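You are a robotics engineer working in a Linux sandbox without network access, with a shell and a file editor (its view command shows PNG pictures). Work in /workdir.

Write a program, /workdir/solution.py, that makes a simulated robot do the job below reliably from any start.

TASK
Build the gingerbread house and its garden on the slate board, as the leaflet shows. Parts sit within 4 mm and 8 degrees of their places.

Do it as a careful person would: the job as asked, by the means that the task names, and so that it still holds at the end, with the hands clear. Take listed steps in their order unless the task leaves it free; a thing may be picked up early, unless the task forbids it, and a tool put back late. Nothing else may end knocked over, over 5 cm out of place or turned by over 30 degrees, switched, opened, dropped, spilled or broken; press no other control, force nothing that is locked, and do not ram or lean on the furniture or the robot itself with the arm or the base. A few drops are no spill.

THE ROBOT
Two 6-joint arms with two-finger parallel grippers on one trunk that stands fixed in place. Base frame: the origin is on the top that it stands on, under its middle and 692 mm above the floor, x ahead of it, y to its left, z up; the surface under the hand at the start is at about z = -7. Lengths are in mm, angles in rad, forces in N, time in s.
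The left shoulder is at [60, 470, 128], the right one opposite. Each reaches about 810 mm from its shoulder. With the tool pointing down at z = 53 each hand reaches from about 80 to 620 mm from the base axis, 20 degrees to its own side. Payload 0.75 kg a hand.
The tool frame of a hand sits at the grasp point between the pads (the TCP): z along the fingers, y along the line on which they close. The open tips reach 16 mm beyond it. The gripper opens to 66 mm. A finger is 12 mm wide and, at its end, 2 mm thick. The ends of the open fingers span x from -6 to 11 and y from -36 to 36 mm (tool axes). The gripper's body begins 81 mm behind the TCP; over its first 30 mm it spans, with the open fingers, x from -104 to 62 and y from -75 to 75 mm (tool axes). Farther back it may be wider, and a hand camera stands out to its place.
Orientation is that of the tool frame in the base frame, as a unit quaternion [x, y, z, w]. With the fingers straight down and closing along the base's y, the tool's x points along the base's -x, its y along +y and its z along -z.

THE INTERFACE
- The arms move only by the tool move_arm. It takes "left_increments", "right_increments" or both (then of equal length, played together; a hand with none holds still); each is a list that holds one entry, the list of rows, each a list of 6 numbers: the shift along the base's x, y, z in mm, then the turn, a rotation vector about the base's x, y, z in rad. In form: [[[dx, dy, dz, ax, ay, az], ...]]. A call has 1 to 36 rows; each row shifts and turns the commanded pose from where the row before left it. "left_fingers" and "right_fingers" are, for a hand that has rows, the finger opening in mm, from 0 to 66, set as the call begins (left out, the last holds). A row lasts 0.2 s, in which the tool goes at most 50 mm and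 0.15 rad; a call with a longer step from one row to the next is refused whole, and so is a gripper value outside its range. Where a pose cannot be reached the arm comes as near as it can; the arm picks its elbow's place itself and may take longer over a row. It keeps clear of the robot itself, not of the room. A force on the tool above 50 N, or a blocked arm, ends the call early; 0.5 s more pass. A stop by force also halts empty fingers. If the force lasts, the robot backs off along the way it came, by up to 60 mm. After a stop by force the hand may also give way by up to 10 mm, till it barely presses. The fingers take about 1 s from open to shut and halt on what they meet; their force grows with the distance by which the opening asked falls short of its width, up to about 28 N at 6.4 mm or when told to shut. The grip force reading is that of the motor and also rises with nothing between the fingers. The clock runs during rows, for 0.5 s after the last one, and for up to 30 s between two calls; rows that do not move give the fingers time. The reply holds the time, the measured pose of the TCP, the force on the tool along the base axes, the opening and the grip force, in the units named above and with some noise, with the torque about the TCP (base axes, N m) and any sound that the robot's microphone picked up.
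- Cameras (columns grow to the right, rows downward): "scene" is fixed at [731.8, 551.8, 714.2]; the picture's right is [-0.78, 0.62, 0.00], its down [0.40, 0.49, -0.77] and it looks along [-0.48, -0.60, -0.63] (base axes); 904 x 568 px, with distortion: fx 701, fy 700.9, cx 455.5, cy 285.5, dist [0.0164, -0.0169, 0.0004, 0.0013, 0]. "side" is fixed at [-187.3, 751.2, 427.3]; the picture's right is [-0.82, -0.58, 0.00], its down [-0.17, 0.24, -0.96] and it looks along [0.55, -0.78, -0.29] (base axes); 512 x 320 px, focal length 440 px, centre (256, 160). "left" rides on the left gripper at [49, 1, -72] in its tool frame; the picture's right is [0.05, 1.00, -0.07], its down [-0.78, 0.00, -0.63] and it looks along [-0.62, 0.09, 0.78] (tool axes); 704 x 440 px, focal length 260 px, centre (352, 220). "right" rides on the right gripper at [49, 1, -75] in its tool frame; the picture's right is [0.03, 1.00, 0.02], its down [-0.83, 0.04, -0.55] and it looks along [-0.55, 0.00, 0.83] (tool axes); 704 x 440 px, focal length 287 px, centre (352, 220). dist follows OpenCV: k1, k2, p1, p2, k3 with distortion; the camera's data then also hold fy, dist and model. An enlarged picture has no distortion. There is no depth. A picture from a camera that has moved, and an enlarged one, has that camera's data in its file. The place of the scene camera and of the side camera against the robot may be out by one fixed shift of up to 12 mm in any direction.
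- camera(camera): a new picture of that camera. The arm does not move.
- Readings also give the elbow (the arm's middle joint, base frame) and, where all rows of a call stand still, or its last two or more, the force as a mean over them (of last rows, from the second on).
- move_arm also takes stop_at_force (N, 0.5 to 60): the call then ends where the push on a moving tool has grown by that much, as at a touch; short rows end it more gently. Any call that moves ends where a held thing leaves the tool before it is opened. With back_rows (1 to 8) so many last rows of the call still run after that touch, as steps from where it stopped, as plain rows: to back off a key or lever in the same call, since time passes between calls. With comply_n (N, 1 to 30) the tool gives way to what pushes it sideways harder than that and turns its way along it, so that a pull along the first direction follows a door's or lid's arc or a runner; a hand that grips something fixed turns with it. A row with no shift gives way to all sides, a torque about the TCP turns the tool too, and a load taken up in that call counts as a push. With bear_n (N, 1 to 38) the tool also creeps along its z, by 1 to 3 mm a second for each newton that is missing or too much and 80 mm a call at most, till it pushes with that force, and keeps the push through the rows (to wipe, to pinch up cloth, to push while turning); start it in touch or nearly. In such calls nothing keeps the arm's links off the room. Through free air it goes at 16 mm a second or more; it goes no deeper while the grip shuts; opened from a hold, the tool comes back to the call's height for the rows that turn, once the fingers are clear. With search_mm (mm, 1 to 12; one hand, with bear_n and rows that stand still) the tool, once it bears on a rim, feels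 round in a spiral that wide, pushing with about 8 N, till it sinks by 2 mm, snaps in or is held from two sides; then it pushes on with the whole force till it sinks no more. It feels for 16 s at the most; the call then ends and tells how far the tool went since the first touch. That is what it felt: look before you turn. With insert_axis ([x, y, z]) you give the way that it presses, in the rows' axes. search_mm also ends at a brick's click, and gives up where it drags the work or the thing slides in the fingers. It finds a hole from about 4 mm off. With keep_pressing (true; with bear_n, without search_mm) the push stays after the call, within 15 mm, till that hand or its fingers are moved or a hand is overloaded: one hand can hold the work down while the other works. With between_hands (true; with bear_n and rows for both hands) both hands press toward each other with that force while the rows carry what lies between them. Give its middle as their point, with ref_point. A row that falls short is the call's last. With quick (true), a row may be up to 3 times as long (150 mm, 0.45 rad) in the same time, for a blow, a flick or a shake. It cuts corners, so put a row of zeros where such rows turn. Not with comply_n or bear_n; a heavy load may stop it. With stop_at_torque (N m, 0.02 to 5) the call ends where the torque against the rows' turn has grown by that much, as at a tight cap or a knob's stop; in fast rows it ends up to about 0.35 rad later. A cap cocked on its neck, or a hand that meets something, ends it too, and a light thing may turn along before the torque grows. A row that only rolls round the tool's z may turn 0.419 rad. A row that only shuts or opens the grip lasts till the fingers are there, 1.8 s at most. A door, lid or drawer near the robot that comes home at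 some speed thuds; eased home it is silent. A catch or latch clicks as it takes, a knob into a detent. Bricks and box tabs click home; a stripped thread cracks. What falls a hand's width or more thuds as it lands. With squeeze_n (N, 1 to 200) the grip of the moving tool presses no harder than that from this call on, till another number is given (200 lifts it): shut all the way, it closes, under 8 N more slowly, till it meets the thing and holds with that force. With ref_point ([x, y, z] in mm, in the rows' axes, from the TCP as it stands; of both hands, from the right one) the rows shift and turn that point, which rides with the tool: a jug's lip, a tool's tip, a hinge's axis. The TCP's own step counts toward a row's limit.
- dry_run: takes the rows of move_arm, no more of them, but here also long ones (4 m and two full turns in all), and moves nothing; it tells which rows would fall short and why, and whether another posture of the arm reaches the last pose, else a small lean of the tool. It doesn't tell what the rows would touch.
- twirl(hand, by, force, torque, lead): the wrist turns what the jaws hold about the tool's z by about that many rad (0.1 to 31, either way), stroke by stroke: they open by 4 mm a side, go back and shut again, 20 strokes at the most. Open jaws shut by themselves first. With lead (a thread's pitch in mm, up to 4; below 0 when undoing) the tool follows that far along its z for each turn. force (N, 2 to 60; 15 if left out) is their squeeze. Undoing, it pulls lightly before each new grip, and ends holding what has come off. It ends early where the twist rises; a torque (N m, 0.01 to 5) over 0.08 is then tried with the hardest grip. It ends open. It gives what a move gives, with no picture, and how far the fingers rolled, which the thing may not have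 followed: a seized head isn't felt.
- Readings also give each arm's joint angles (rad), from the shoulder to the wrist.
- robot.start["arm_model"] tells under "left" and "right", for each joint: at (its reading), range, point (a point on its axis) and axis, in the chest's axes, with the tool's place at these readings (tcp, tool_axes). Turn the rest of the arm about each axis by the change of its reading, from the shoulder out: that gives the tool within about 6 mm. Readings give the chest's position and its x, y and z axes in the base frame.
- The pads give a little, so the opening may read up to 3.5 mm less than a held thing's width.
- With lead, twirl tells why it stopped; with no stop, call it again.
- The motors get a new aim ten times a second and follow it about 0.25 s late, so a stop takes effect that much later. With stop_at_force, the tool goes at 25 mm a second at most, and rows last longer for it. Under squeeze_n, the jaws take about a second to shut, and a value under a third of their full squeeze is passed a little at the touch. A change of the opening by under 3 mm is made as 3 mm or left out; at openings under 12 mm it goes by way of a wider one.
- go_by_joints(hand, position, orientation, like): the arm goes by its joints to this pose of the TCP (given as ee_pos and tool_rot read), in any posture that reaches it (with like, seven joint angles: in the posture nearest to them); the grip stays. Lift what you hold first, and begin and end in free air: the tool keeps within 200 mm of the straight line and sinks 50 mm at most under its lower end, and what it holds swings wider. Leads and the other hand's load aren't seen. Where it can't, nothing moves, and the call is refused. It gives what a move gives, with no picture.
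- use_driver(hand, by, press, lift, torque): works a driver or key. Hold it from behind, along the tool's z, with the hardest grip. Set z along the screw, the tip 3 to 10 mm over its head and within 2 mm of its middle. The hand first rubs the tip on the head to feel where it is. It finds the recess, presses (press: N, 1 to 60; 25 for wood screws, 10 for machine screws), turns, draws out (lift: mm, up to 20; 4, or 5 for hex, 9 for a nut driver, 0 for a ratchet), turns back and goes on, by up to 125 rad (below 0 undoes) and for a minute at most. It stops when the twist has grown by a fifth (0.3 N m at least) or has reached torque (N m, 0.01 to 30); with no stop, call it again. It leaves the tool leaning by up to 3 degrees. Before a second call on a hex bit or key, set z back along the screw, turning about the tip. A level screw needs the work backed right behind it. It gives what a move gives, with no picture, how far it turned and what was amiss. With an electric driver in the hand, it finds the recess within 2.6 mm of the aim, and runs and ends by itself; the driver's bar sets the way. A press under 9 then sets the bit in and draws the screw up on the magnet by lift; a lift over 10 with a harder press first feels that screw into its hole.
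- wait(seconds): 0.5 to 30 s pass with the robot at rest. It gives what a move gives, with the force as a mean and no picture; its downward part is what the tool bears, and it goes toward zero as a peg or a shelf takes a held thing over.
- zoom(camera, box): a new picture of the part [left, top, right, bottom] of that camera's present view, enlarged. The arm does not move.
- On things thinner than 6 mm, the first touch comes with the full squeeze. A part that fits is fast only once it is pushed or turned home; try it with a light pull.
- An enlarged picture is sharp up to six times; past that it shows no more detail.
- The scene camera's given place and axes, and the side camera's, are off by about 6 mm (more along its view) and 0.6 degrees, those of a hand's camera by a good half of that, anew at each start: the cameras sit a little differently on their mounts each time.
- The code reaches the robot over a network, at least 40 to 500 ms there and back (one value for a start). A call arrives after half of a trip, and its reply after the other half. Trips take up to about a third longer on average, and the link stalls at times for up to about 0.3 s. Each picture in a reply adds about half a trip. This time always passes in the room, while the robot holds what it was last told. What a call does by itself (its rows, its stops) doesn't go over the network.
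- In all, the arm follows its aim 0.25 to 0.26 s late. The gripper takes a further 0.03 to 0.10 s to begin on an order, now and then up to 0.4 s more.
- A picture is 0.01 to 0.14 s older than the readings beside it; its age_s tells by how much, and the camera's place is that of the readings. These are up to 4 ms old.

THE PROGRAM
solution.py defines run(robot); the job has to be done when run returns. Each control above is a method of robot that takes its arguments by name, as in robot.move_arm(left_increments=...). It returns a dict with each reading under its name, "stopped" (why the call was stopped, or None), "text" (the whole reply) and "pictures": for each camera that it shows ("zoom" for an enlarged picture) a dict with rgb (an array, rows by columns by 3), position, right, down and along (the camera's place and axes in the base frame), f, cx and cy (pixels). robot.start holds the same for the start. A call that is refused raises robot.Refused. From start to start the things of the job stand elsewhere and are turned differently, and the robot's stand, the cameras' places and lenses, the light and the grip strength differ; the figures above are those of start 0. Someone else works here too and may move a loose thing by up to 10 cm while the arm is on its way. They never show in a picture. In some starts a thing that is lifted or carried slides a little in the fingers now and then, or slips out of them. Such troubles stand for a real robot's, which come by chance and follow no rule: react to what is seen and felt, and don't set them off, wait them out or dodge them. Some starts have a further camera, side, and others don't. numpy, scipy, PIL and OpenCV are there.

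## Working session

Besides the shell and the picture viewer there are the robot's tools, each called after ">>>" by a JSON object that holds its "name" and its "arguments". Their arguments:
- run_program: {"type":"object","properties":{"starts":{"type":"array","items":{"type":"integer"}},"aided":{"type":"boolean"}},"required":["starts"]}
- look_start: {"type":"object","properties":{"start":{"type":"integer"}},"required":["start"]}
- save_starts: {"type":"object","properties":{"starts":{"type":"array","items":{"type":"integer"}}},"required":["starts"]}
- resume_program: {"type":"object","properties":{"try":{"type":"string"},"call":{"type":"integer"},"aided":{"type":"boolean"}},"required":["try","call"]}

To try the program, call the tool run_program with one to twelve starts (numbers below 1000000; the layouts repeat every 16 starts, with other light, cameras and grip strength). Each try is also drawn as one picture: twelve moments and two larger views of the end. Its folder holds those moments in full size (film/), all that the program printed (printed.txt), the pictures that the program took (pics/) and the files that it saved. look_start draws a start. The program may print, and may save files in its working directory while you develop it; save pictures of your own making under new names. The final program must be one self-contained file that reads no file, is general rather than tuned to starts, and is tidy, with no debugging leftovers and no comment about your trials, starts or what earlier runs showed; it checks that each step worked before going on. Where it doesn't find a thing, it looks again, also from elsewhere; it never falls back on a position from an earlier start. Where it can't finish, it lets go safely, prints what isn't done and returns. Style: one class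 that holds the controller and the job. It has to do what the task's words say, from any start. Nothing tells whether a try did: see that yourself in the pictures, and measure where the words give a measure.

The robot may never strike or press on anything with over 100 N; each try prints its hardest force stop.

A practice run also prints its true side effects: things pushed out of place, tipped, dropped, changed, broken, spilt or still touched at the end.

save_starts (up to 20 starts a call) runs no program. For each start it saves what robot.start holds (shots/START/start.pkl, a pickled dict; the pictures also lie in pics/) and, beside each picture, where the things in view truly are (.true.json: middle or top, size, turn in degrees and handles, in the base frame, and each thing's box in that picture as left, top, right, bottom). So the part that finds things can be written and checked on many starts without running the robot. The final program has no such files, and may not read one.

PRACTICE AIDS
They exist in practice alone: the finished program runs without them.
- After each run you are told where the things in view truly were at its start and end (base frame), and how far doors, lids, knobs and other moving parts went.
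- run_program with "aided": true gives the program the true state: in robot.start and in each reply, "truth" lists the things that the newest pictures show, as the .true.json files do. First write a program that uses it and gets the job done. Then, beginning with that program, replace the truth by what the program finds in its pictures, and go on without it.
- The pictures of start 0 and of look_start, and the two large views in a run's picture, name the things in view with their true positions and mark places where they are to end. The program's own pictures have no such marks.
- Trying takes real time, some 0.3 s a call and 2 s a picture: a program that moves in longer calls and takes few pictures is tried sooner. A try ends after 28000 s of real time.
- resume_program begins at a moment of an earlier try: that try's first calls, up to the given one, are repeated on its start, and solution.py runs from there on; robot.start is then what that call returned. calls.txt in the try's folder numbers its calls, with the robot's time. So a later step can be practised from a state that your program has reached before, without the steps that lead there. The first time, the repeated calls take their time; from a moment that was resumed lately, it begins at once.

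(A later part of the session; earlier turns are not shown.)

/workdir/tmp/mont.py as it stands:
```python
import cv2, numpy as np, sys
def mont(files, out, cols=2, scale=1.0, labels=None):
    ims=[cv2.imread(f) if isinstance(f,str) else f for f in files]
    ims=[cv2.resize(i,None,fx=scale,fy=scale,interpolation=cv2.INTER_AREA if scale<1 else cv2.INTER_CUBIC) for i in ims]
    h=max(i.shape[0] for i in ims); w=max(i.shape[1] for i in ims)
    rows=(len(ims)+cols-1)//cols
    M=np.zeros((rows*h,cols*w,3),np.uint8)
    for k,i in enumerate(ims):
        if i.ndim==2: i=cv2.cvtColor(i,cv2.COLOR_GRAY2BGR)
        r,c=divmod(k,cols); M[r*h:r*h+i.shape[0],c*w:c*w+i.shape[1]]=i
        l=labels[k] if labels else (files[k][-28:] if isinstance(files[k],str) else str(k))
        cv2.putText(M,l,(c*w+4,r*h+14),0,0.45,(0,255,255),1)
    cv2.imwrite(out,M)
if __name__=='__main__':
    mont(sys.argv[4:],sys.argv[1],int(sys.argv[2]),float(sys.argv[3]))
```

>>> {"name": "run_program", "arguments": {"starts": [228,229,230,231,233,234,235,236,237,238]}}

```text
start 228: the program ran to its end; ended at 979 s after 721 calls; force stops 0; side effects: none; picture: runs/054_start228/film.png
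truly, at the start (base frame, mm): slate board middle [245.0, 96.0, 1.0], turned 98.0 degrees; gingerbread side wall middle [345.0, 401.0, 47.0], turned -73.0 degrees; gingerbread side wall middle [260.0, 376.0, 47.0], turned 107.0 degrees; gingerbread gable middle [387.0, 414.0, 75.0], turned 107.0 degrees; gingerbread gable middle [430.0, 426.0, 75.0], turned 107.0 degrees; gingerbread lower tree half middle [399.0, -222.0, 49.0], turned 89.0 degrees; gingerbread lower tree half middle [358.0, -221.0, 49.0], turned 89.0 degrees; gingerbread upper tree half middle [316.0, -220.0, 49.0], turned 89.0 degrees; gingerbread upper tree half middle [440.0, -222.0, 49.0], turned 89.0 degrees; gingerbread fence middle [193.0, -218.0, 26.0], turned 89.0 degrees; gingerbread fence middle [234.0, -219.0, 26.0], turned 89.0 degrees; gingerbread toadstool middle [275.0, -219.0, 30.0], turned 89.0 degrees; gingerbread roof panel middle [302.0, 388.0, 51.0], turned 107.0 degrees; gingerbread roof panel middle [217.0, 363.0, 51.0], turned -73.0 degrees; candy stick middle [216.0, -344.0, -3.0], turned -31.0 degrees; narrow biscuit rack middle [316.0, -220.0, 5.0], turned -91.0 degrees
truly, at the end (base frame, mm): slate board middle [245.0, 96.0, 1.0], turned 98.0 degrees; gingerbread side wall middle [211.0, 42.0, 43.0], turned -172.0 degrees; gingerbread side wall middle [197.0, 140.0, 43.0], turned -172.0 degrees; gingerbread gable middle [151.0, 84.0, 71.0], turned -82.0 degrees; gingerbread gable middle [258.0, 99.0, 71.0], turned 98.0 degrees; gingerbread lower tree half middle [315.0, -9.0, 45.0], turned 98.0 degrees; gingerbread lower tree half middle [283.0, 216.0, 45.0], turned 98.0 degrees; gingerbread upper tree half middle [283.0, 215.0, 45.0], turned -173.0 degrees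; gingerbread upper tree half middle [314.0, -9.0, 45.0], turned 7.0 degrees; gingerbread fence middle [347.0, 180.0, 22.0], turned 98.0 degrees; gingerbread fence middle [366.0, 42.0, 22.0], turned -82.0 degrees; gingerbread toadstool middle [315.0, 62.0, 26.0], turned 98.0 degrees; gingerbread roof panel middle [208.0, 57.0, 110.0], turned -172.0 degrees; gingerbread roof panel middle [199.0, 126.0, 110.0], turned -172.0 degrees; candy stick middle [204.0, 91.0, 148.0], turned -172.0 degrees; wide biscuit rack middle [323.0, 395.0, 5.0], turned -73.0 degrees
All parts are in their places.

start 229: the program ran to its end; ended at 867 s after 712 calls; force stops 0; side effects: none; picture: runs/054_start229/film.png
truly, at the start (base frame, mm): slate board middle [301.0, -78.0, 4.0], turned -73.0 degrees; gingerbread side wall middle [129.0, 252.0, 48.0], turned 80.0 degrees; gingerbread side wall middle [170.0, 245.0, 48.0], turned 80.0 degrees; gingerbread gable middle [294.0, 223.0, 74.0], turned 80.0 degrees; gingerbread gable middle [335.0, 216.0, 74.0], turned 80.0 degrees; gingerbread lower tree half middle [350.0, -330.0, 50.0], turned 95.0 degrees; gingerbread lower tree half middle [466.0, -319.0, 50.0], turned -85.0 degrees; gingerbread upper tree half middle [428.0, -323.0, 50.0], turned 95.0 degrees; gingerbread upper tree half middle [389.0, -326.0, 50.0], turned -85.0 degrees; gingerbread fence middle [234.0, -340.0, 28.0], turned 95.0 degrees; gingerbread fence middle [273.0, -337.0, 28.0], turned 95.0 degrees; gingerbread toadstool middle [311.0, -316.0, 32.0], turned 95.0 degrees; gingerbread roof panel middle [211.0, 238.0, 52.0], turned 80.0 degrees; gingerbread roof panel middle [252.0, 231.0, 52.0], turned 80.0 degrees; candy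 stick middle [127.0, -272.0, 1.0], turned -8.0 degrees; rooibos box middle [539.0, -30.0, 50.0], turned 121.0 degrees
truly, at the end (base frame, mm): slate board middle [301.0, -78.0, 4.0], turned -73.0 degrees; gingerbread side wall middle [324.0, -23.0, 44.0], turned 17.0 degrees; gingerbread side wall middle [352.0, -112.0, 44.0], turned 17.0 degrees; gingerbread gable middle [386.0, -52.0, 71.0], turned 107.0 degrees; gingerbread gable middle [290.0, -82.0, 71.0], turned 107.0 degrees; gingerbread lower tree half middle [221.0, 9.0, 46.0], turned -72.0 degrees; gingerbread lower tree half middle [284.0, -195.0, 46.0], turned -73.0 degrees; gingerbread upper tree half middle [284.0, -195.0, 46.0], turned 17.0 degrees; gingerbread upper tree half middle [220.0, 9.0, 46.0], turned 17.0 degrees; gingerbread fence middle [181.0, -46.0, 24.0], turned 107.0 degrees; gingerbread fence middle [220.0, -172.0, 24.0], turned 107.0 degrees; gingerbread toadstool middle [232.0, -56.0, 28.0], turned -73.0 degrees; gingerbread roof panel middle [327.0, -36.0, 107.0], turned 17.0 degrees; gingerbread roof panel middle [347.0, -99.0, 107.0], turned -163.0 degrees; candy stick middle [337.0, -67.0, 143.0], turned 17.0 degrees; hob cream bottle middle [381.0, -458.0, 110.0], turned 82.0 degrees
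All parts are in their places.

start 230: the program ran to its end; ended at 887 s after 723 calls; force stops 0; side effects: none; picture: runs/054_start230/film.png
truly, at the start (base frame, mm): slate board middle [233.0, 16.0, -1.0], turned -87.0 degrees; gingerbread side wall middle [230.0, 277.0, 41.0], turned -82.0 degrees; gingerbread side wall middle [270.0, 283.0, 41.0], turned 98.0 degrees; gingerbread gable middle [310.0, 288.0, 67.0], turned 98.0 degrees; gingerbread gable middle [150.0, 266.0, 67.0], turned -82.0 degrees; gingerbread lower tree half middle [309.0, -231.0, 43.0], turned 99.0 degrees; gingerbread lower tree half middle [346.0, -225.0, 43.0], turned 99.0 degrees; gingerbread upper tree half middle [383.0, -218.0, 43.0], turned 99.0 degrees; gingerbread upper tree half middle [420.0, -212.0, 43.0], turned 99.0 degrees; gingerbread fence middle [198.0, -249.0, 22.0], turned 99.0 degrees; gingerbread fence middle [235.0, -243.0, 22.0], turned 99.0 degrees; gingerbread toadstool middle [272.0, -237.0, 25.0], turned 99.0 degrees; gingerbread roof panel middle [351.0, 294.0, 45.0], turned 98.0 degrees; gingerbread roof panel middle [190.0, 272.0, 45.0], turned 98.0 degrees; candy stick middle [306.0, -312.0, -4.0], turned -180.0 degrees; pepper mill middle [493.0, 177.0, 74.0], turned -29.0 degrees
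truly, at the end (base frame, mm): slate board middle [233.0, 16.0, -1.0], turned -87.0 degrees; gingerbread side wall middle [268.0, 63.0, 37.0], turned -177.0 degrees; gingerbread side wall middle [273.0, -27.0, 37.0], turned 3.0 degrees; gingerbread gable middle [222.0, 15.0, 63.0], turned 93.0 degrees; gingerbread gable middle [319.0, 21.0, 63.0], turned 93.0 degrees; gingerbread lower tree half middle [190.0, -90.0, 39.0], turned -87.0 degrees; gingerbread lower tree half middle [178.0, 116.0, 39.0], turned 93.0 degrees; gingerbread upper tree half middle [178.0, 116.0, 39.0], turned -177.0 degrees; gingerbread upper tree half middle [190.0, -90.0, 39.0], turned 3.0 degrees; gingerbread fence middle [128.0, 75.0, 18.0], turned -87.0 degrees; gingerbread fence middle [135.0, -53.0, 18.0], turned 93.0 degrees; gingerbread toadstool middle [172.0, 53.0, 22.0], turned 92.0 degrees; gingerbread roof panel middle [272.0, -14.0, 99.0], turned -177.0 degrees; gingerbread roof panel middle [268.0, 50.0, 99.0], turned 3.0 degrees; candy stick middle [271.0, 18.0, 133.0], turned 3.0 degrees; wide biscuit rack middle [250.0, 280.0, 3.0], turned -82.0 degrees
All parts are in their places.

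start 231: the program ran to its end; ended at 883 s after 756 calls; force stops 0; side effects: none; picture: runs/054_start231/film.png
truly, at the start (base frame, mm): slate board middle [298.0, -59.0, 5.0], turned 175.0 degrees; gingerbread side wall middle [273.0, 297.0, 48.0], turned 73.0 degrees; gingerbread side wall middle [390.0, 260.0, 48.0], turned 73.0 degrees; gingerbread gable middle [429.0, 248.0, 74.0], turned 73.0 degrees; gingerbread gable middle [468.0, 236.0, 74.0], turned 73.0 degrees; gingerbread lower tree half middle [449.0, -315.0, 50.0], turned 72.0 degrees; gingerbread lower tree half middle [413.0, -303.0, 50.0], turned 72.0 degrees; gingerbread upper tree half middle [377.0, -291.0, 50.0], turned 72.0 degrees; gingerbread upper tree half middle [486.0, -326.0, 50.0], turned 72.0 degrees; gingerbread fence middle [268.0, -257.0, 29.0], turned 72.0 degrees; gingerbread fence middle [304.0, -268.0, 29.0], turned 72.0 degrees; gingerbread toadstool middle [341.0, -280.0, 32.0], turned 72.0 degrees; gingerbread roof panel middle [351.0, 272.0, 52.0], turned 73.0 degrees; gingerbread roof panel middle [312.0, 285.0, 52.0], turned 73.0 degrees; candy stick middle [143.0, -289.0, 2.0], turned 31.0 degrees; wide biscuit rack middle [371.0, 266.0, 10.0], turned -107.0 degrees
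truly, at the end (base frame, mm): slate board middle [298.0, -59.0, 5.0], turned 175.0 degrees; gingerbread side wall middle [249.0, -93.0, 44.0], turned -95.0 degrees; gingerbread side wall middle [340.0, -100.0, 44.0], turned -95.0 degrees; gingerbread gable middle [298.0, -46.0, 70.0], turned -5.0 degrees; gingerbread gable middle [290.0, -145.0, 70.0], turned 175.0 degrees; gingerbread lower tree half middle [197.0, -1.0, 46.0], turned -5.0 degrees; gingerbread lower tree half middle [407.0, -19.0, 46.0], turned 175.0 degrees; gingerbread upper tree half middle [407.0, -18.0, 46.0], turned -95.0 degrees; gingerbread upper tree half middle [197.0, -1.0, 46.0], turned 85.0 degrees; gingerbread fence middle [241.0, 49.0, 25.0], turned 175.0 degrees; gingerbread fence middle [371.0, 39.0, 25.0], turned 175.0 degrees; gingerbread toadstool middle [343.0, -3.0, 28.0], turned -5.0 degrees; gingerbread roof panel middle [262.0, -94.0, 106.0], turned -95.0 degrees; gingerbread roof panel middle [327.0, -99.0, 107.0], turned -95.0 degrees; candy stick middle [294.0, -96.0, 141.0], turned 85.0 degrees; pepper mill middle [347.0, 457.0, 89.0], turned -110.0 degrees
All parts are in their places.

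start 233: the program ran to its end; ended at 1018 s after 716 calls; force stops 0; side effects: none; picture: runs/054_start233/film.png
truly, at the start (base frame, mm): slate board middle [256.0, -51.0, 1.0], turned 162.0 degrees; gingerbread side wall middle [319.0, 283.0, 46.0], turned -87.0 degrees; gingerbread side wall middle [276.0, 281.0, 46.0], turned -87.0 degrees; gingerbread gable middle [362.0, 285.0, 73.0], turned 93.0 degrees; gingerbread gable middle [406.0, 287.0, 73.0], turned 93.0 degrees; gingerbread lower tree half middle [590.0, -303.0, 48.0], turned -84.0 degrees; gingerbread lower tree half middle [550.0, -308.0, 48.0], turned -84.0 degrees; gingerbread upper tree half middle [470.0, -316.0, 48.0], turned 96.0 degrees; gingerbread upper tree half middle [510.0, -312.0, 48.0], turned 96.0 degrees; gingerbread fence middle [349.0, -330.0, 26.0], turned 96.0 degrees; gingerbread fence middle [389.0, -325.0, 26.0], turned 96.0 degrees; gingerbread toadstool middle [429.0, -321.0, 29.0], turned 96.0 degrees; gingerbread roof panel middle [189.0, 278.0, 50.0], turned 93.0 degrees; gingerbread roof panel middle [232.0, 279.0, 50.0], turned 93.0 degrees; candy stick middle [296.0, -387.0, -3.0], turned 87.0 degrees; wide biscuit rack middle [297.0, 282.0, 5.0], turned -87.0 degrees
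truly, at the end (base frame, mm): slate board middle [256.0, -51.0, 1.0], turned 162.0 degrees; gingerbread side wall middle [289.0, -105.0, 42.0], turned -108.0 degrees; gingerbread side wall middle [197.0, -76.0, 42.0], turned 72.0 degrees; gingerbread gable middle [227.0, -140.0, 69.0], turned 163.0 degrees; gingerbread gable middle [259.0, -40.0, 69.0], turned 162.0 degrees; gingerbread lower tree half middle [377.0, -34.0, 44.0], turned 162.0 degrees; gingerbread lower tree half middle [165.0, 33.0, 44.0], turned -18.0 degrees; gingerbread upper tree half middle [377.0, -34.0, 44.0], turned 73.0 degrees; gingerbread upper tree half middle [165.0, 33.0, 44.0], turned 73.0 degrees; gingerbread fence middle [353.0, 32.0, 22.0], turned 163.0 degrees; gingerbread fence middle [223.0, 73.0, 22.0], turned 162.0 degrees; gingerbread toadstool middle [314.0, -4.0, 25.0], turned -19.0 degrees; gingerbread roof panel middle [210.0, -80.0, 108.0], turned -108.0 degrees; gingerbread roof panel middle [276.0, -99.0, 108.0], turned -108.0 degrees; candy stick middle [243.0, -89.0, 145.0], turned 72.0 degrees; wide biscuit rack middle [297.0, 282.0, 5.0], turned -87.0 degrees
All parts are in their places.

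start 234: the program ran to its end; ended at 777 s after 710 calls; force stops 0; side effects: none; picture: runs/054_start234/film.png
truly, at the start (base frame, mm): slate board middle [335.0, -4.0, 0.0], turned -174.0 degrees; gingerbread side wall middle [311.0, -316.0, 47.0], turned 108.0 degrees; gingerbread side wall middle [353.0, -302.0, 47.0], turned -72.0 degrees; gingerbread gable middle [481.0, -262.0, 75.0], turned 108.0 degrees; gingerbread gable middle [523.0, -248.0, 75.0], turned 108.0 degrees; gingerbread lower tree half middle [269.0, 314.0, 49.0], turned 94.0 degrees; gingerbread lower tree half middle [310.0, 317.0, 49.0], turned 94.0 degrees; gingerbread upper tree half middle [351.0, 319.0, 49.0], turned 94.0 degrees; gingerbread upper tree half middle [393.0, 322.0, 49.0], turned 94.0 degrees; gingerbread fence middle [144.0, 306.0, 26.0], turned 94.0 degrees; gingerbread fence middle [186.0, 308.0, 26.0], turned 94.0 degrees; gingerbread toadstool middle [227.0, 311.0, 29.0], turned -83.0 degrees; gingerbread roof panel middle [396.0, -289.0, 51.0], turned 108.0 degrees; gingerbread roof panel middle [438.0, -275.0, 51.0], turned -72.0 degrees; candy stick middle [281.0, -454.0, -3.0], turned 17.0 degrees; narrow biscuit rack middle [269.0, 314.0, 5.0], turned -86.0 degrees
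truly, at the end (base frame, mm): slate board middle [335.0, -4.0, 0.0], turned -174.0 degrees; gingerbread side wall middle [289.0, -51.0, 42.0], turned -84.0 degrees; gingerbread side wall middle [388.0, -41.0, 42.0], turned 96.0 degrees; gingerbread gable middle [344.0, -99.0, 71.0], turned 6.0 degrees; gingerbread gable middle [333.0, 8.0, 71.0], turned 6.0 degrees; gingerbread lower tree half middle [443.0, 61.0, 44.0], turned 6.0 degrees; gingerbread lower tree half middle [216.0, 38.0, 44.0], turned 6.0 degrees; gingerbread upper tree half middle [444.0, 61.0, 44.0], turned 95.0 degrees; gingerbread upper tree half middle [216.0, 39.0, 44.0], turned 95.0 degrees; gingerbread fence middle [394.0, 114.0, 22.0], turned 6.0 degrees; gingerbread fence middle [254.0, 101.0, 22.0], turned 6.0 degrees; gingerbread toadstool middle [372.0, 64.0, 25.0], turned -174.0 degrees; gingerbread roof panel middle [374.0, -41.0, 111.0], turned 96.0 degrees; gingerbread roof panel middle [303.0, -48.0, 110.0], turned -84.0 degrees; candy stick middle [339.0, -46.0, 148.0], turned 96.0 degrees; narrow biscuit rack middle [267.0, 314.0, 5.0], turned -86.0 degrees
All parts are in their places.

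start 235: the program ran to its end; ended at 951 s after 778 calls; force stops 0; side effects: none; picture: runs/054_start235/film.png
truly, at the start (base frame, mm): slate board middle [279.0, -49.0, 9.0], turned -100.0 degrees; gingerbread side wall middle [185.0, 270.0, 53.0], turned 85.0 degrees; gingerbread side wall middle [227.0, 266.0, 53.0], turned 85.0 degrees; gingerbread gable middle [353.0, 255.0, 80.0], turned 85.0 degrees; gingerbread gable middle [395.0, 251.0, 80.0], turned 85.0 degrees; gingerbread lower tree half middle [386.0, -337.0, 55.0], turned 77.0 degrees; gingerbread lower tree half middle [349.0, -328.0, 55.0], turned 76.0 degrees; gingerbread upper tree half middle [424.0, -347.0, 55.0], turned 76.0 degrees; gingerbread upper tree half middle [311.0, -318.0, 55.0], turned 76.0 degrees; gingerbread fence middle [197.0, -289.0, 33.0], turned 76.0 degrees; gingerbread fence middle [235.0, -299.0, 33.0], turned 76.0 degrees; gingerbread toadstool middle [273.0, -309.0, 36.0], turned 76.0 degrees; gingerbread roof panel middle [269.0, 262.0, 57.0], turned 85.0 degrees; gingerbread roof panel middle [311.0, 259.0, 57.0], turned 85.0 degrees; candy stick middle [395.0, -460.0, 6.0], turned -63.0 degrees; wide biscuit rack middle [290.0, 261.0, 14.0], turned -95.0 degrees
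truly, at the end (base frame, mm): slate board middle [279.0, -49.0, 9.0], turned -100.0 degrees; gingerbread side wall middle [326.0, -9.0, 49.0], turned -10.0 degrees; gingerbread side wall middle [310.0, -102.0, 49.0], turned -10.0 degrees; gingerbread gable middle [369.0, -64.0, 76.0], turned 81.0 degrees; gingerbread gable middle [268.0, -47.0, 76.0], turned 81.0 degrees; gingerbread lower tree half middle [212.0, -146.0, 51.0], turned 81.0 degrees; gingerbread lower tree half middle [247.0, 65.0, 51.0], turned 80.0 degrees; gingerbread upper tree half middle [247.0, 65.0, 51.0], turned -10.0 degrees; gingerbread upper tree half middle [212.0, -146.0, 51.0], turned -10.0 degrees; gingerbread fence middle [164.0, -97.0, 29.0], turned 81.0 degrees; gingerbread fence middle [187.0, 35.0, 29.0], turned -99.0 degrees; gingerbread toadstool middle [227.0, 2.0, 33.0], turned -99.0 degrees; gingerbread roof panel middle [322.0, -23.0, 113.0], turned 171.0 degrees; gingerbread roof panel middle [311.0, -89.0, 113.0], turned -9.0 degrees; candy stick middle [316.0, -56.0, 148.0], turned -9.0 degrees; narrow biscuit rack middle [310.0, -318.0, 14.0], turned -104.0 degrees
Trouble: the right arm can't make way
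Trouble: the fingers missed the candy stick
Trouble: the candy stick is not where it was
All parts are in their places.

start 236: the program ran to its end; ended at 851 s after 740 calls; force stops 0; side effects: none; picture: runs/054_start236/film.png
truly, at the start (base frame, mm): slate board middle [204.0, 60.0, 1.0], turned 178.0 degrees; gingerbread side wall middle [373.0, 277.0, 43.0], turned 106.0 degrees; gingerbread side wall middle [412.0, 288.0, 43.0], turned 106.0 degrees; gingerbread gable middle [528.0, 321.0, 69.0], turned 106.0 degrees; gingerbread gable middle [566.0, 331.0, 69.0], turned 106.0 degrees; gingerbread lower tree half middle [219.0, -159.0, 45.0], turned 97.0 degrees; gingerbread lower tree half middle [256.0, -155.0, 45.0], turned 97.0 degrees; gingerbread upper tree half middle [293.0, -150.0, 45.0], turned 97.0 degrees; gingerbread upper tree half middle [330.0, -146.0, 45.0], turned 97.0 degrees; gingerbread fence middle [108.0, -173.0, 24.0], turned 97.0 degrees; gingerbread fence middle [145.0, -168.0, 24.0], turned 97.0 degrees; gingerbread toadstool middle [182.0, -164.0, 28.0], turned 97.0 degrees; gingerbread roof panel middle [450.0, 299.0, 47.0], turned 106.0 degrees; gingerbread roof panel middle [489.0, 310.0, 47.0], turned 106.0 degrees; candy stick middle [201.0, -305.0, -2.0], turned 14.0 degrees; wide biscuit rack middle [470.0, 304.0, 6.0], turned -74.0 degrees
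truly, at the end (base frame, mm): slate board middle [204.0, 60.0, 1.0], turned 178.0 degrees; gingerbread side wall middle [158.0, 25.0, 39.0], turned 88.0 degrees; gingerbread side wall middle [247.0, 21.0, 39.0], turned 88.0 degrees; gingerbread gable middle [205.0, 72.0, 65.0], turned 178.0 degrees; gingerbread gable middle [201.0, -26.0, 65.0], turned 178.0 degrees; gingerbread lower tree half middle [309.0, 105.0, 41.0], turned 178.0 degrees; gingerbread lower tree half middle [103.0, 112.0, 41.0], turned -2.0 degrees; gingerbread upper tree half middle [309.0, 105.0, 41.0], turned 87.0 degrees; gingerbread upper tree half middle [103.0, 112.0, 41.0], turned 88.0 degrees; gingerbread fence middle [271.0, 158.0, 21.0], turned 178.0 degrees; gingerbread fence middle [143.0, 163.0, 21.0], turned 178.0 degrees; gingerbread toadstool middle [246.0, 116.0, 24.0], turned 178.0 degrees; gingerbread roof panel middle [235.0, 21.0, 101.0], turned 88.0 degrees; gingerbread roof panel middle [171.0, 24.0, 101.0], turned 88.0 degrees; candy stick middle [203.0, 23.0, 134.0], turned 88.0 degrees; stick rest middle [160.0, -270.0, 6.0], turned -69.0 degrees
All parts are in their places.

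start 237: the program ran to its end; ended at 868 s after 733 calls; force stops 0; side effects: none; picture: runs/054_start237/film.png
truly, at the start (base frame, mm): slate board middle [221.0, 67.0, 1.0], turned -173.0 degrees; gingerbread side wall middle [281.0, 387.0, 46.0], turned 79.0 degrees; gingerbread side wall middle [366.0, 371.0, 46.0], turned -101.0 degrees; gingerbread gable middle [451.0, 355.0, 74.0], turned 79.0 degrees; gingerbread gable middle [494.0, 347.0, 74.0], turned 79.0 degrees; gingerbread lower tree half middle [556.0, -201.0, 48.0], turned -79.0 degrees; gingerbread lower tree half middle [516.0, -209.0, 48.0], turned 101.0 degrees; gingerbread upper tree half middle [476.0, -217.0, 48.0], turned 101.0 degrees; gingerbread upper tree half middle [437.0, -224.0, 48.0], turned -79.0 degrees; gingerbread fence middle [318.0, -247.0, 26.0], turned 101.0 degrees; gingerbread fence middle [358.0, -239.0, 26.0], turned 101.0 degrees; gingerbread toadstool middle [397.0, -232.0, 29.0], turned 101.0 degrees; gingerbread roof panel middle [323.0, 379.0, 50.0], turned -101.0 degrees; gingerbread roof panel middle [408.0, 363.0, 50.0], turned 79.0 degrees; candy stick middle [245.0, -122.0, -2.0], turned -139.0 degrees; wide biscuit rack middle [387.0, 367.0, 6.0], turned -101.0 degrees
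truly, at the end (base frame, mm): slate board middle [221.0, 67.0, 1.0], turned -173.0 degrees; gingerbread side wall middle [178.0, 22.0, 42.0], turned 97.0 degrees; gingerbread side wall middle [274.0, 34.0, 42.0], turned 97.0 degrees; gingerbread gable middle [220.0, 80.0, 70.0], turned -173.0 degrees; gingerbread gable middle [233.0, -24.0, 70.0], turned -173.0 degrees; gingerbread lower tree half middle [325.0, 133.0, 44.0], turned -173.0 degrees; gingerbread lower tree half middle [105.0, 106.0, 44.0], turned 7.0 degrees; gingerbread upper tree half middle [325.0, 133.0, 44.0], turned 97.0 degrees; gingerbread upper tree half middle [105.0, 107.0, 44.0], turned -83.0 degrees; gingerbread fence middle [276.0, 184.0, 22.0], turned -173.0 degrees; gingerbread fence middle [139.0, 167.0, 22.0], turned -172.0 degrees; gingerbread toadstool middle [255.0, 135.0, 25.0], turned -173.0 degrees; gingerbread roof panel middle [192.0, 23.0, 108.0], turned 97.0 degrees; gingerbread roof panel middle [260.0, 33.0, 108.0], turned -83.0 degrees; candy stick middle [226.0, 28.0, 145.0], turned -83.0 degrees; stick rest middle [327.0, -382.0, 3.0], turned -126.0 degrees
All parts are in their places.

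start 238: the program ran to its end; ended at 1221 s after 836 calls; force stops 0; side effects: none; picture: runs/054_start238/film.png
truly, at the start (base frame, mm): slate board middle [249.0, 94.0, 2.0], turned -111.0 degrees; gingerbread side wall middle [243.0, 419.0, 47.0], turned 97.0 degrees; gingerbread side wall middle [286.0, 424.0, 47.0], turned 97.0 degrees; gingerbread gable middle [416.0, 441.0, 75.0], turned 97.0 degrees; gingerbread gable middle [373.0, 436.0, 75.0], turned -83.0 degrees; gingerbread lower tree half middle [376.0, -192.0, 49.0], turned 102.0 degrees; gingerbread lower tree half middle [297.0, -209.0, 49.0], turned -78.0 degrees; gingerbread upper tree half middle [336.0, -201.0, 49.0], turned -78.0 degrees; gingerbread upper tree half middle [416.0, -184.0, 49.0], turned 102.0 degrees; gingerbread fence middle [177.0, -235.0, 27.0], turned 102.0 degrees; gingerbread fence middle [217.0, -227.0, 27.0], turned 102.0 degrees; gingerbread toadstool middle [257.0, -218.0, 30.0], turned 102.0 degrees; gingerbread roof panel middle [330.0, 430.0, 51.0], turned -83.0 degrees; gingerbread roof panel middle [460.0, 447.0, 51.0], turned -83.0 degrees; candy stick middle [319.0, -379.0, -2.0], turned 6.0 degrees; narrow biscuit rack middle [297.0, -209.0, 7.0], turned -78.0 degrees
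truly, at the end (base frame, mm): slate board middle [249.0, 94.0, 2.0], turned -111.0 degrees; gingerbread side wall middle [271.0, 33.0, 43.0], turned -21.0 degrees; gingerbread side wall middle [305.0, 125.0, 43.0], turned -21.0 degrees; gingerbread gable middle [239.0, 98.0, 71.0], turned -111.0 degrees; gingerbread gable middle [337.0, 60.0, 71.0], turned 69.0 degrees; gingerbread lower tree half middle [240.0, 216.0, 45.0], turned 69.0 degrees; gingerbread lower tree half middle [161.0, 9.0, 45.0], turned -111.0 degrees; gingerbread upper tree half middle [160.0, 9.0, 45.0], turned -22.0 degrees; gingerbread upper tree half middle [240.0, 216.0, 45.0], turned 159.0 degrees; gingerbread fence middle [171.0, 197.0, 23.0], turned 69.0 degrees; gingerbread fence middle [123.0, 68.0, 23.0], turned -111.0 degrees; gingerbread toadstool middle [206.0, 155.0, 26.0], turned 69.0 degrees; gingerbread roof panel middle [276.0, 46.0, 110.0], turned -21.0 degrees; gingerbread roof panel middle [301.0, 111.0, 110.0], turned -21.0 degrees; candy stick middle [289.0, 78.0, 147.0], turned -21.0 degrees; stick rest middle [364.0, -321.0, 4.0], turned -89.0 degrees
All parts are in their places.
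```

```bash
cd /workdir; cat > tmp/end054.txt <<'E'
228|245 96 1 98;211 42 43 -172;197 140 43 -172;151 84 71 -82;258 99 71 98;315 -9 45 98;283 216 45 98;283 215 45 -173;314 -9 45 7;347 180 22 98;366 42 22 -82;315 62 26 98;208 57 110 -172;199 126 110 -172;204 91 148 -172
229|301 -78 4 -73;324 -23 44 17;352 -112 44 17;386 -52 71 107;290 -82 71 107;221 9 46 -72;284 -195 46 -73;284 -195 46 17;220 9 46 17;181 -46 24 107;220 -172 24 107;232 -56 28 -73;327 -36 107 17;347 -99 107 -163;337 -67 143 17
230|233 16 -1 -87;268 63 37 -177;273 -27 37 3;222 15 63 93;319 21 63 93;190 -90 39 -87;178 116 39 93;178 116 39 -177;190 -90 39 3;128 75 18 -87;135 -53 18 93;172 53 22 92;272 -14 99 -177;268 50 99 3;271 18 133 3
231|298 -59 5 175;249 -93 44 -95;340 -100 44 -95;298 -46 70 -5;290 -145 70 175;197 -1 46 -5;407 -19 46 175;407 -18 46 -95;197 -1 46 85;241 49 25 175;371 39 25 175;343 -3 28 -5;262 -94 106 -95;327 -99 107 -95;294 -96 141 85
233|256 -51 1 162;289 -105 42 -108;197 -76 42 72;227 -140 69 163;259 -40 69 162;377 -34 44 162;165 33 44 -18;377 -34 44 73;165 33 44 73;353 32 22 163;223 73 22 162;314 -4 25 -19;210 -80 108 -108;276 -99 108 -108;243 -89 145 72
234|335 -4 0 -174;289 -51 42 -84;388 -41 42 96;344 -99 71 6;333 8 71 6;443 61 44 6;216 38 44 6;444 61 44 95;216 39 44 95;394 114 22 6;254 101 22 6;372 64 25 -174;374 -41 111 96;303 -48 110 -84;339 -46 148 96
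235|279 -49 9 -100;326 -9 49 -10;310 -102 49 -10;369 -64 76 81;268 -47 76 81;212 -146 51 81;247 65 51 80;247 65 51 -10;212 -146 51 -10;164 -97 29 81;187 35 29 -99;227 2 33 -99;322 -23 113 171;311 -89 113 -9;316 -56 148 -9
236|204 60 1 178;158 25 39 88;247 21 39 88;205 72 65 178;201 -26 65 178;309 105 41 178;103 112 41 -2;309 105 41 87;103 112 41 88;271 158 21 178;143 163 21 178;246 116 24 178;235 21 101 88;171 24 101 88;203 23 134 88
237|221 67 1 -173;178 22 42 97;274 34 42 97;220 80 70 -173;233 -24 70 -173;325 133 44 -173;105 106 44 7;325 133 44 97;105 107 44 -83;276 184 22 -173;139 167 22 -172;255 135 25 -173;192 23 108 97;260 33 108 -83;226 28 145 -83
238|249 94 2 -111;271 33 43 -21;305 125 43 -21;239 98 71 -111;337 60 71 69;240 216 45 69;161 9 45 -111;160 9 45 -22;240 216 45 159;171 197 23 69;123 68 23 -111;206 155 26 69;276 46 110 -21;301 111 110 -21;289 78 147 -21
E
python3 tmp/endcheck.py tmp/end054.txt; ls runs/054_start235/pics/*.png | tail -62 | tr '\n' ' ' | sed 's#runs/054_start235/pics/##g'
```

```text
228 scale 1.034 worst 2.0 mm (roof), 0.8 deg, distinct places 14
229 scale 0.974 worst 2.0 mm (roof), 0.9 deg, distinct places 14
230 scale 0.942 worst 1.3 mm (toad), 1.2 deg, distinct places 14
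231 scale 0.957 worst 1.9 mm (gable), 0.3 deg, distinct places 14
233 scale 1.010 worst 1.6 mm (fence), 1.5 deg, distinct places 14
234 scale 1.040 worst 1.5 mm (fence), 0.6 deg, distinct places 14
235 scale 0.978 worst 1.7 mm (gable), 0.7 deg, distinct places 14
236 scale 0.938 worst 1.6 mm (fence), 1.0 deg, distinct places 14
237 scale 1.011 worst 1.9 mm (roof), 1.0 deg, distinct places 14
238 scale 1.015 worst 2.6 mm (candy), 1.1 deg, distinct places 14
698_zoom.png 699_zoom.png 700_zoom.png 701_zoom.png 706_zoom.png 707_zoom.png 708_zoom.png 709_zoom.png 713_zoom.png 714_zoom.png 715_zoom.png 716_zoom.png 718_zoom.png 721_zoom.png 736_zoom.png 738_zoom.png 740_zoom.png 746_zoom.png 747_zoom.png 750_zoom.png 751_zoom.png 753_zoom.png 754_zoom.png 756_zoom.png 757_zoom.png 759_zoom.png 760_zoom.png 762_zoom.png 763_zoom.png 765_zoom.png 766_zoom.png 768_zoom.png 769_zoom.png 771_zoom.png 772_zoom.png 773_zoom.png 775_zoom.png 779_zoom.png 793_zoom.png 794_zoom.png 795_zoom.png 796_zoom.png 800_zoom.png 801_zoom.png 802_zoom.png 803_zoom.png 807_zoom.png 808_zoom.png 809_zoom.png 810_zoom.png 814_zoom.png 815_zoom.png 816_zoom.png 817_zoom.png 819_zoom.png 820_zoom.png 821_zoom.png 822_zoom.png 826_zoom.png 827_zoom.png 828_zoom.png 829_zoom.png 
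```

View /workdir/runs/054_start235/film.png

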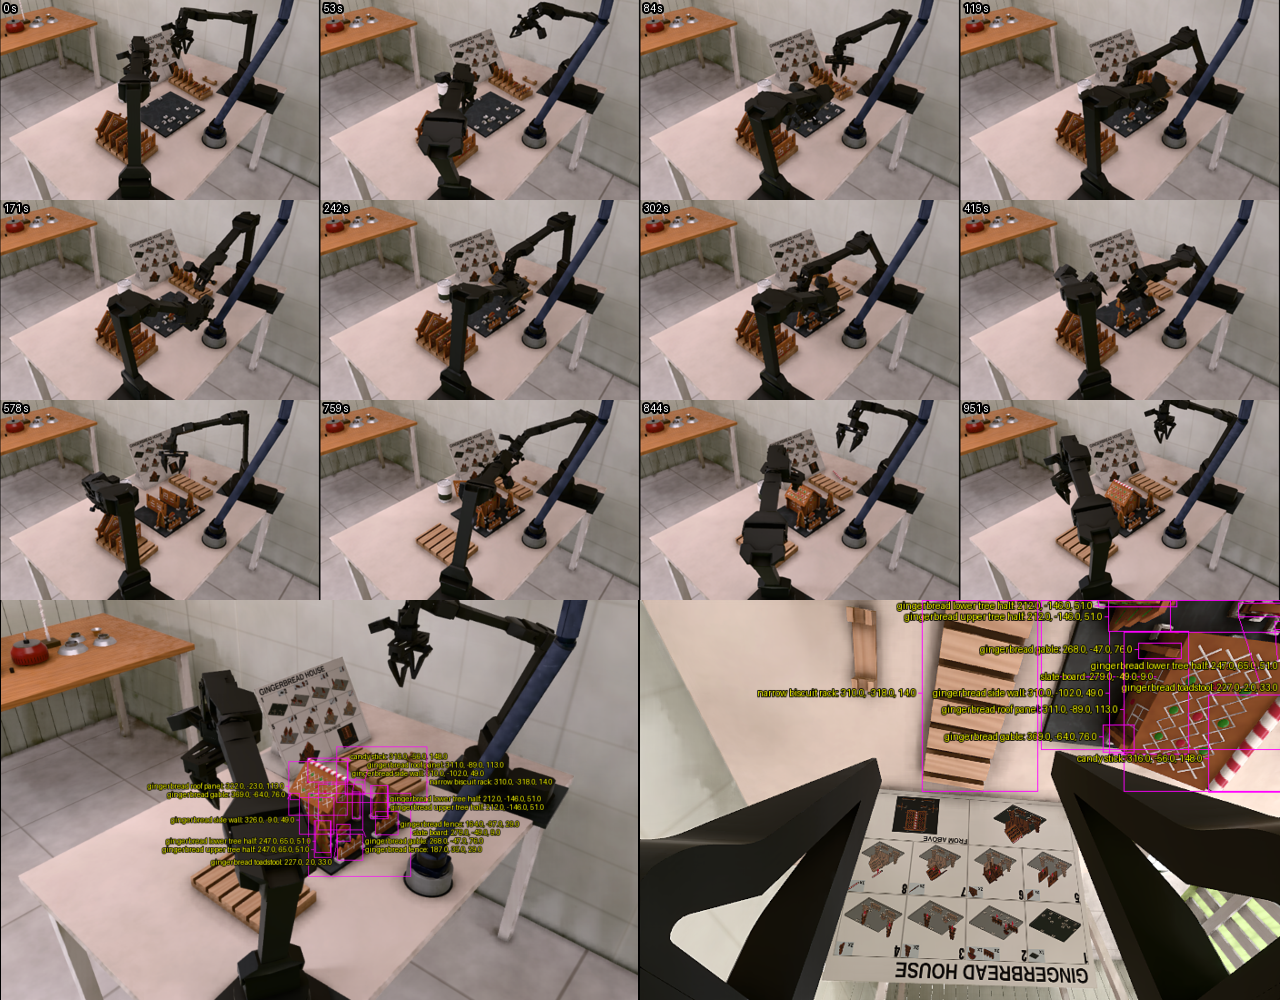

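```bash
cd /workdir; P=runs/054_start235/pics; python3 tmp/mont.py tmp/m.png 3 0.75 $P/718_zoom.png $P/721_zoom.png $P/736_zoom.png $P/738_zoom.png $P/775_zoom.png $P/779_zoom.png
```

```text
(no output)
```

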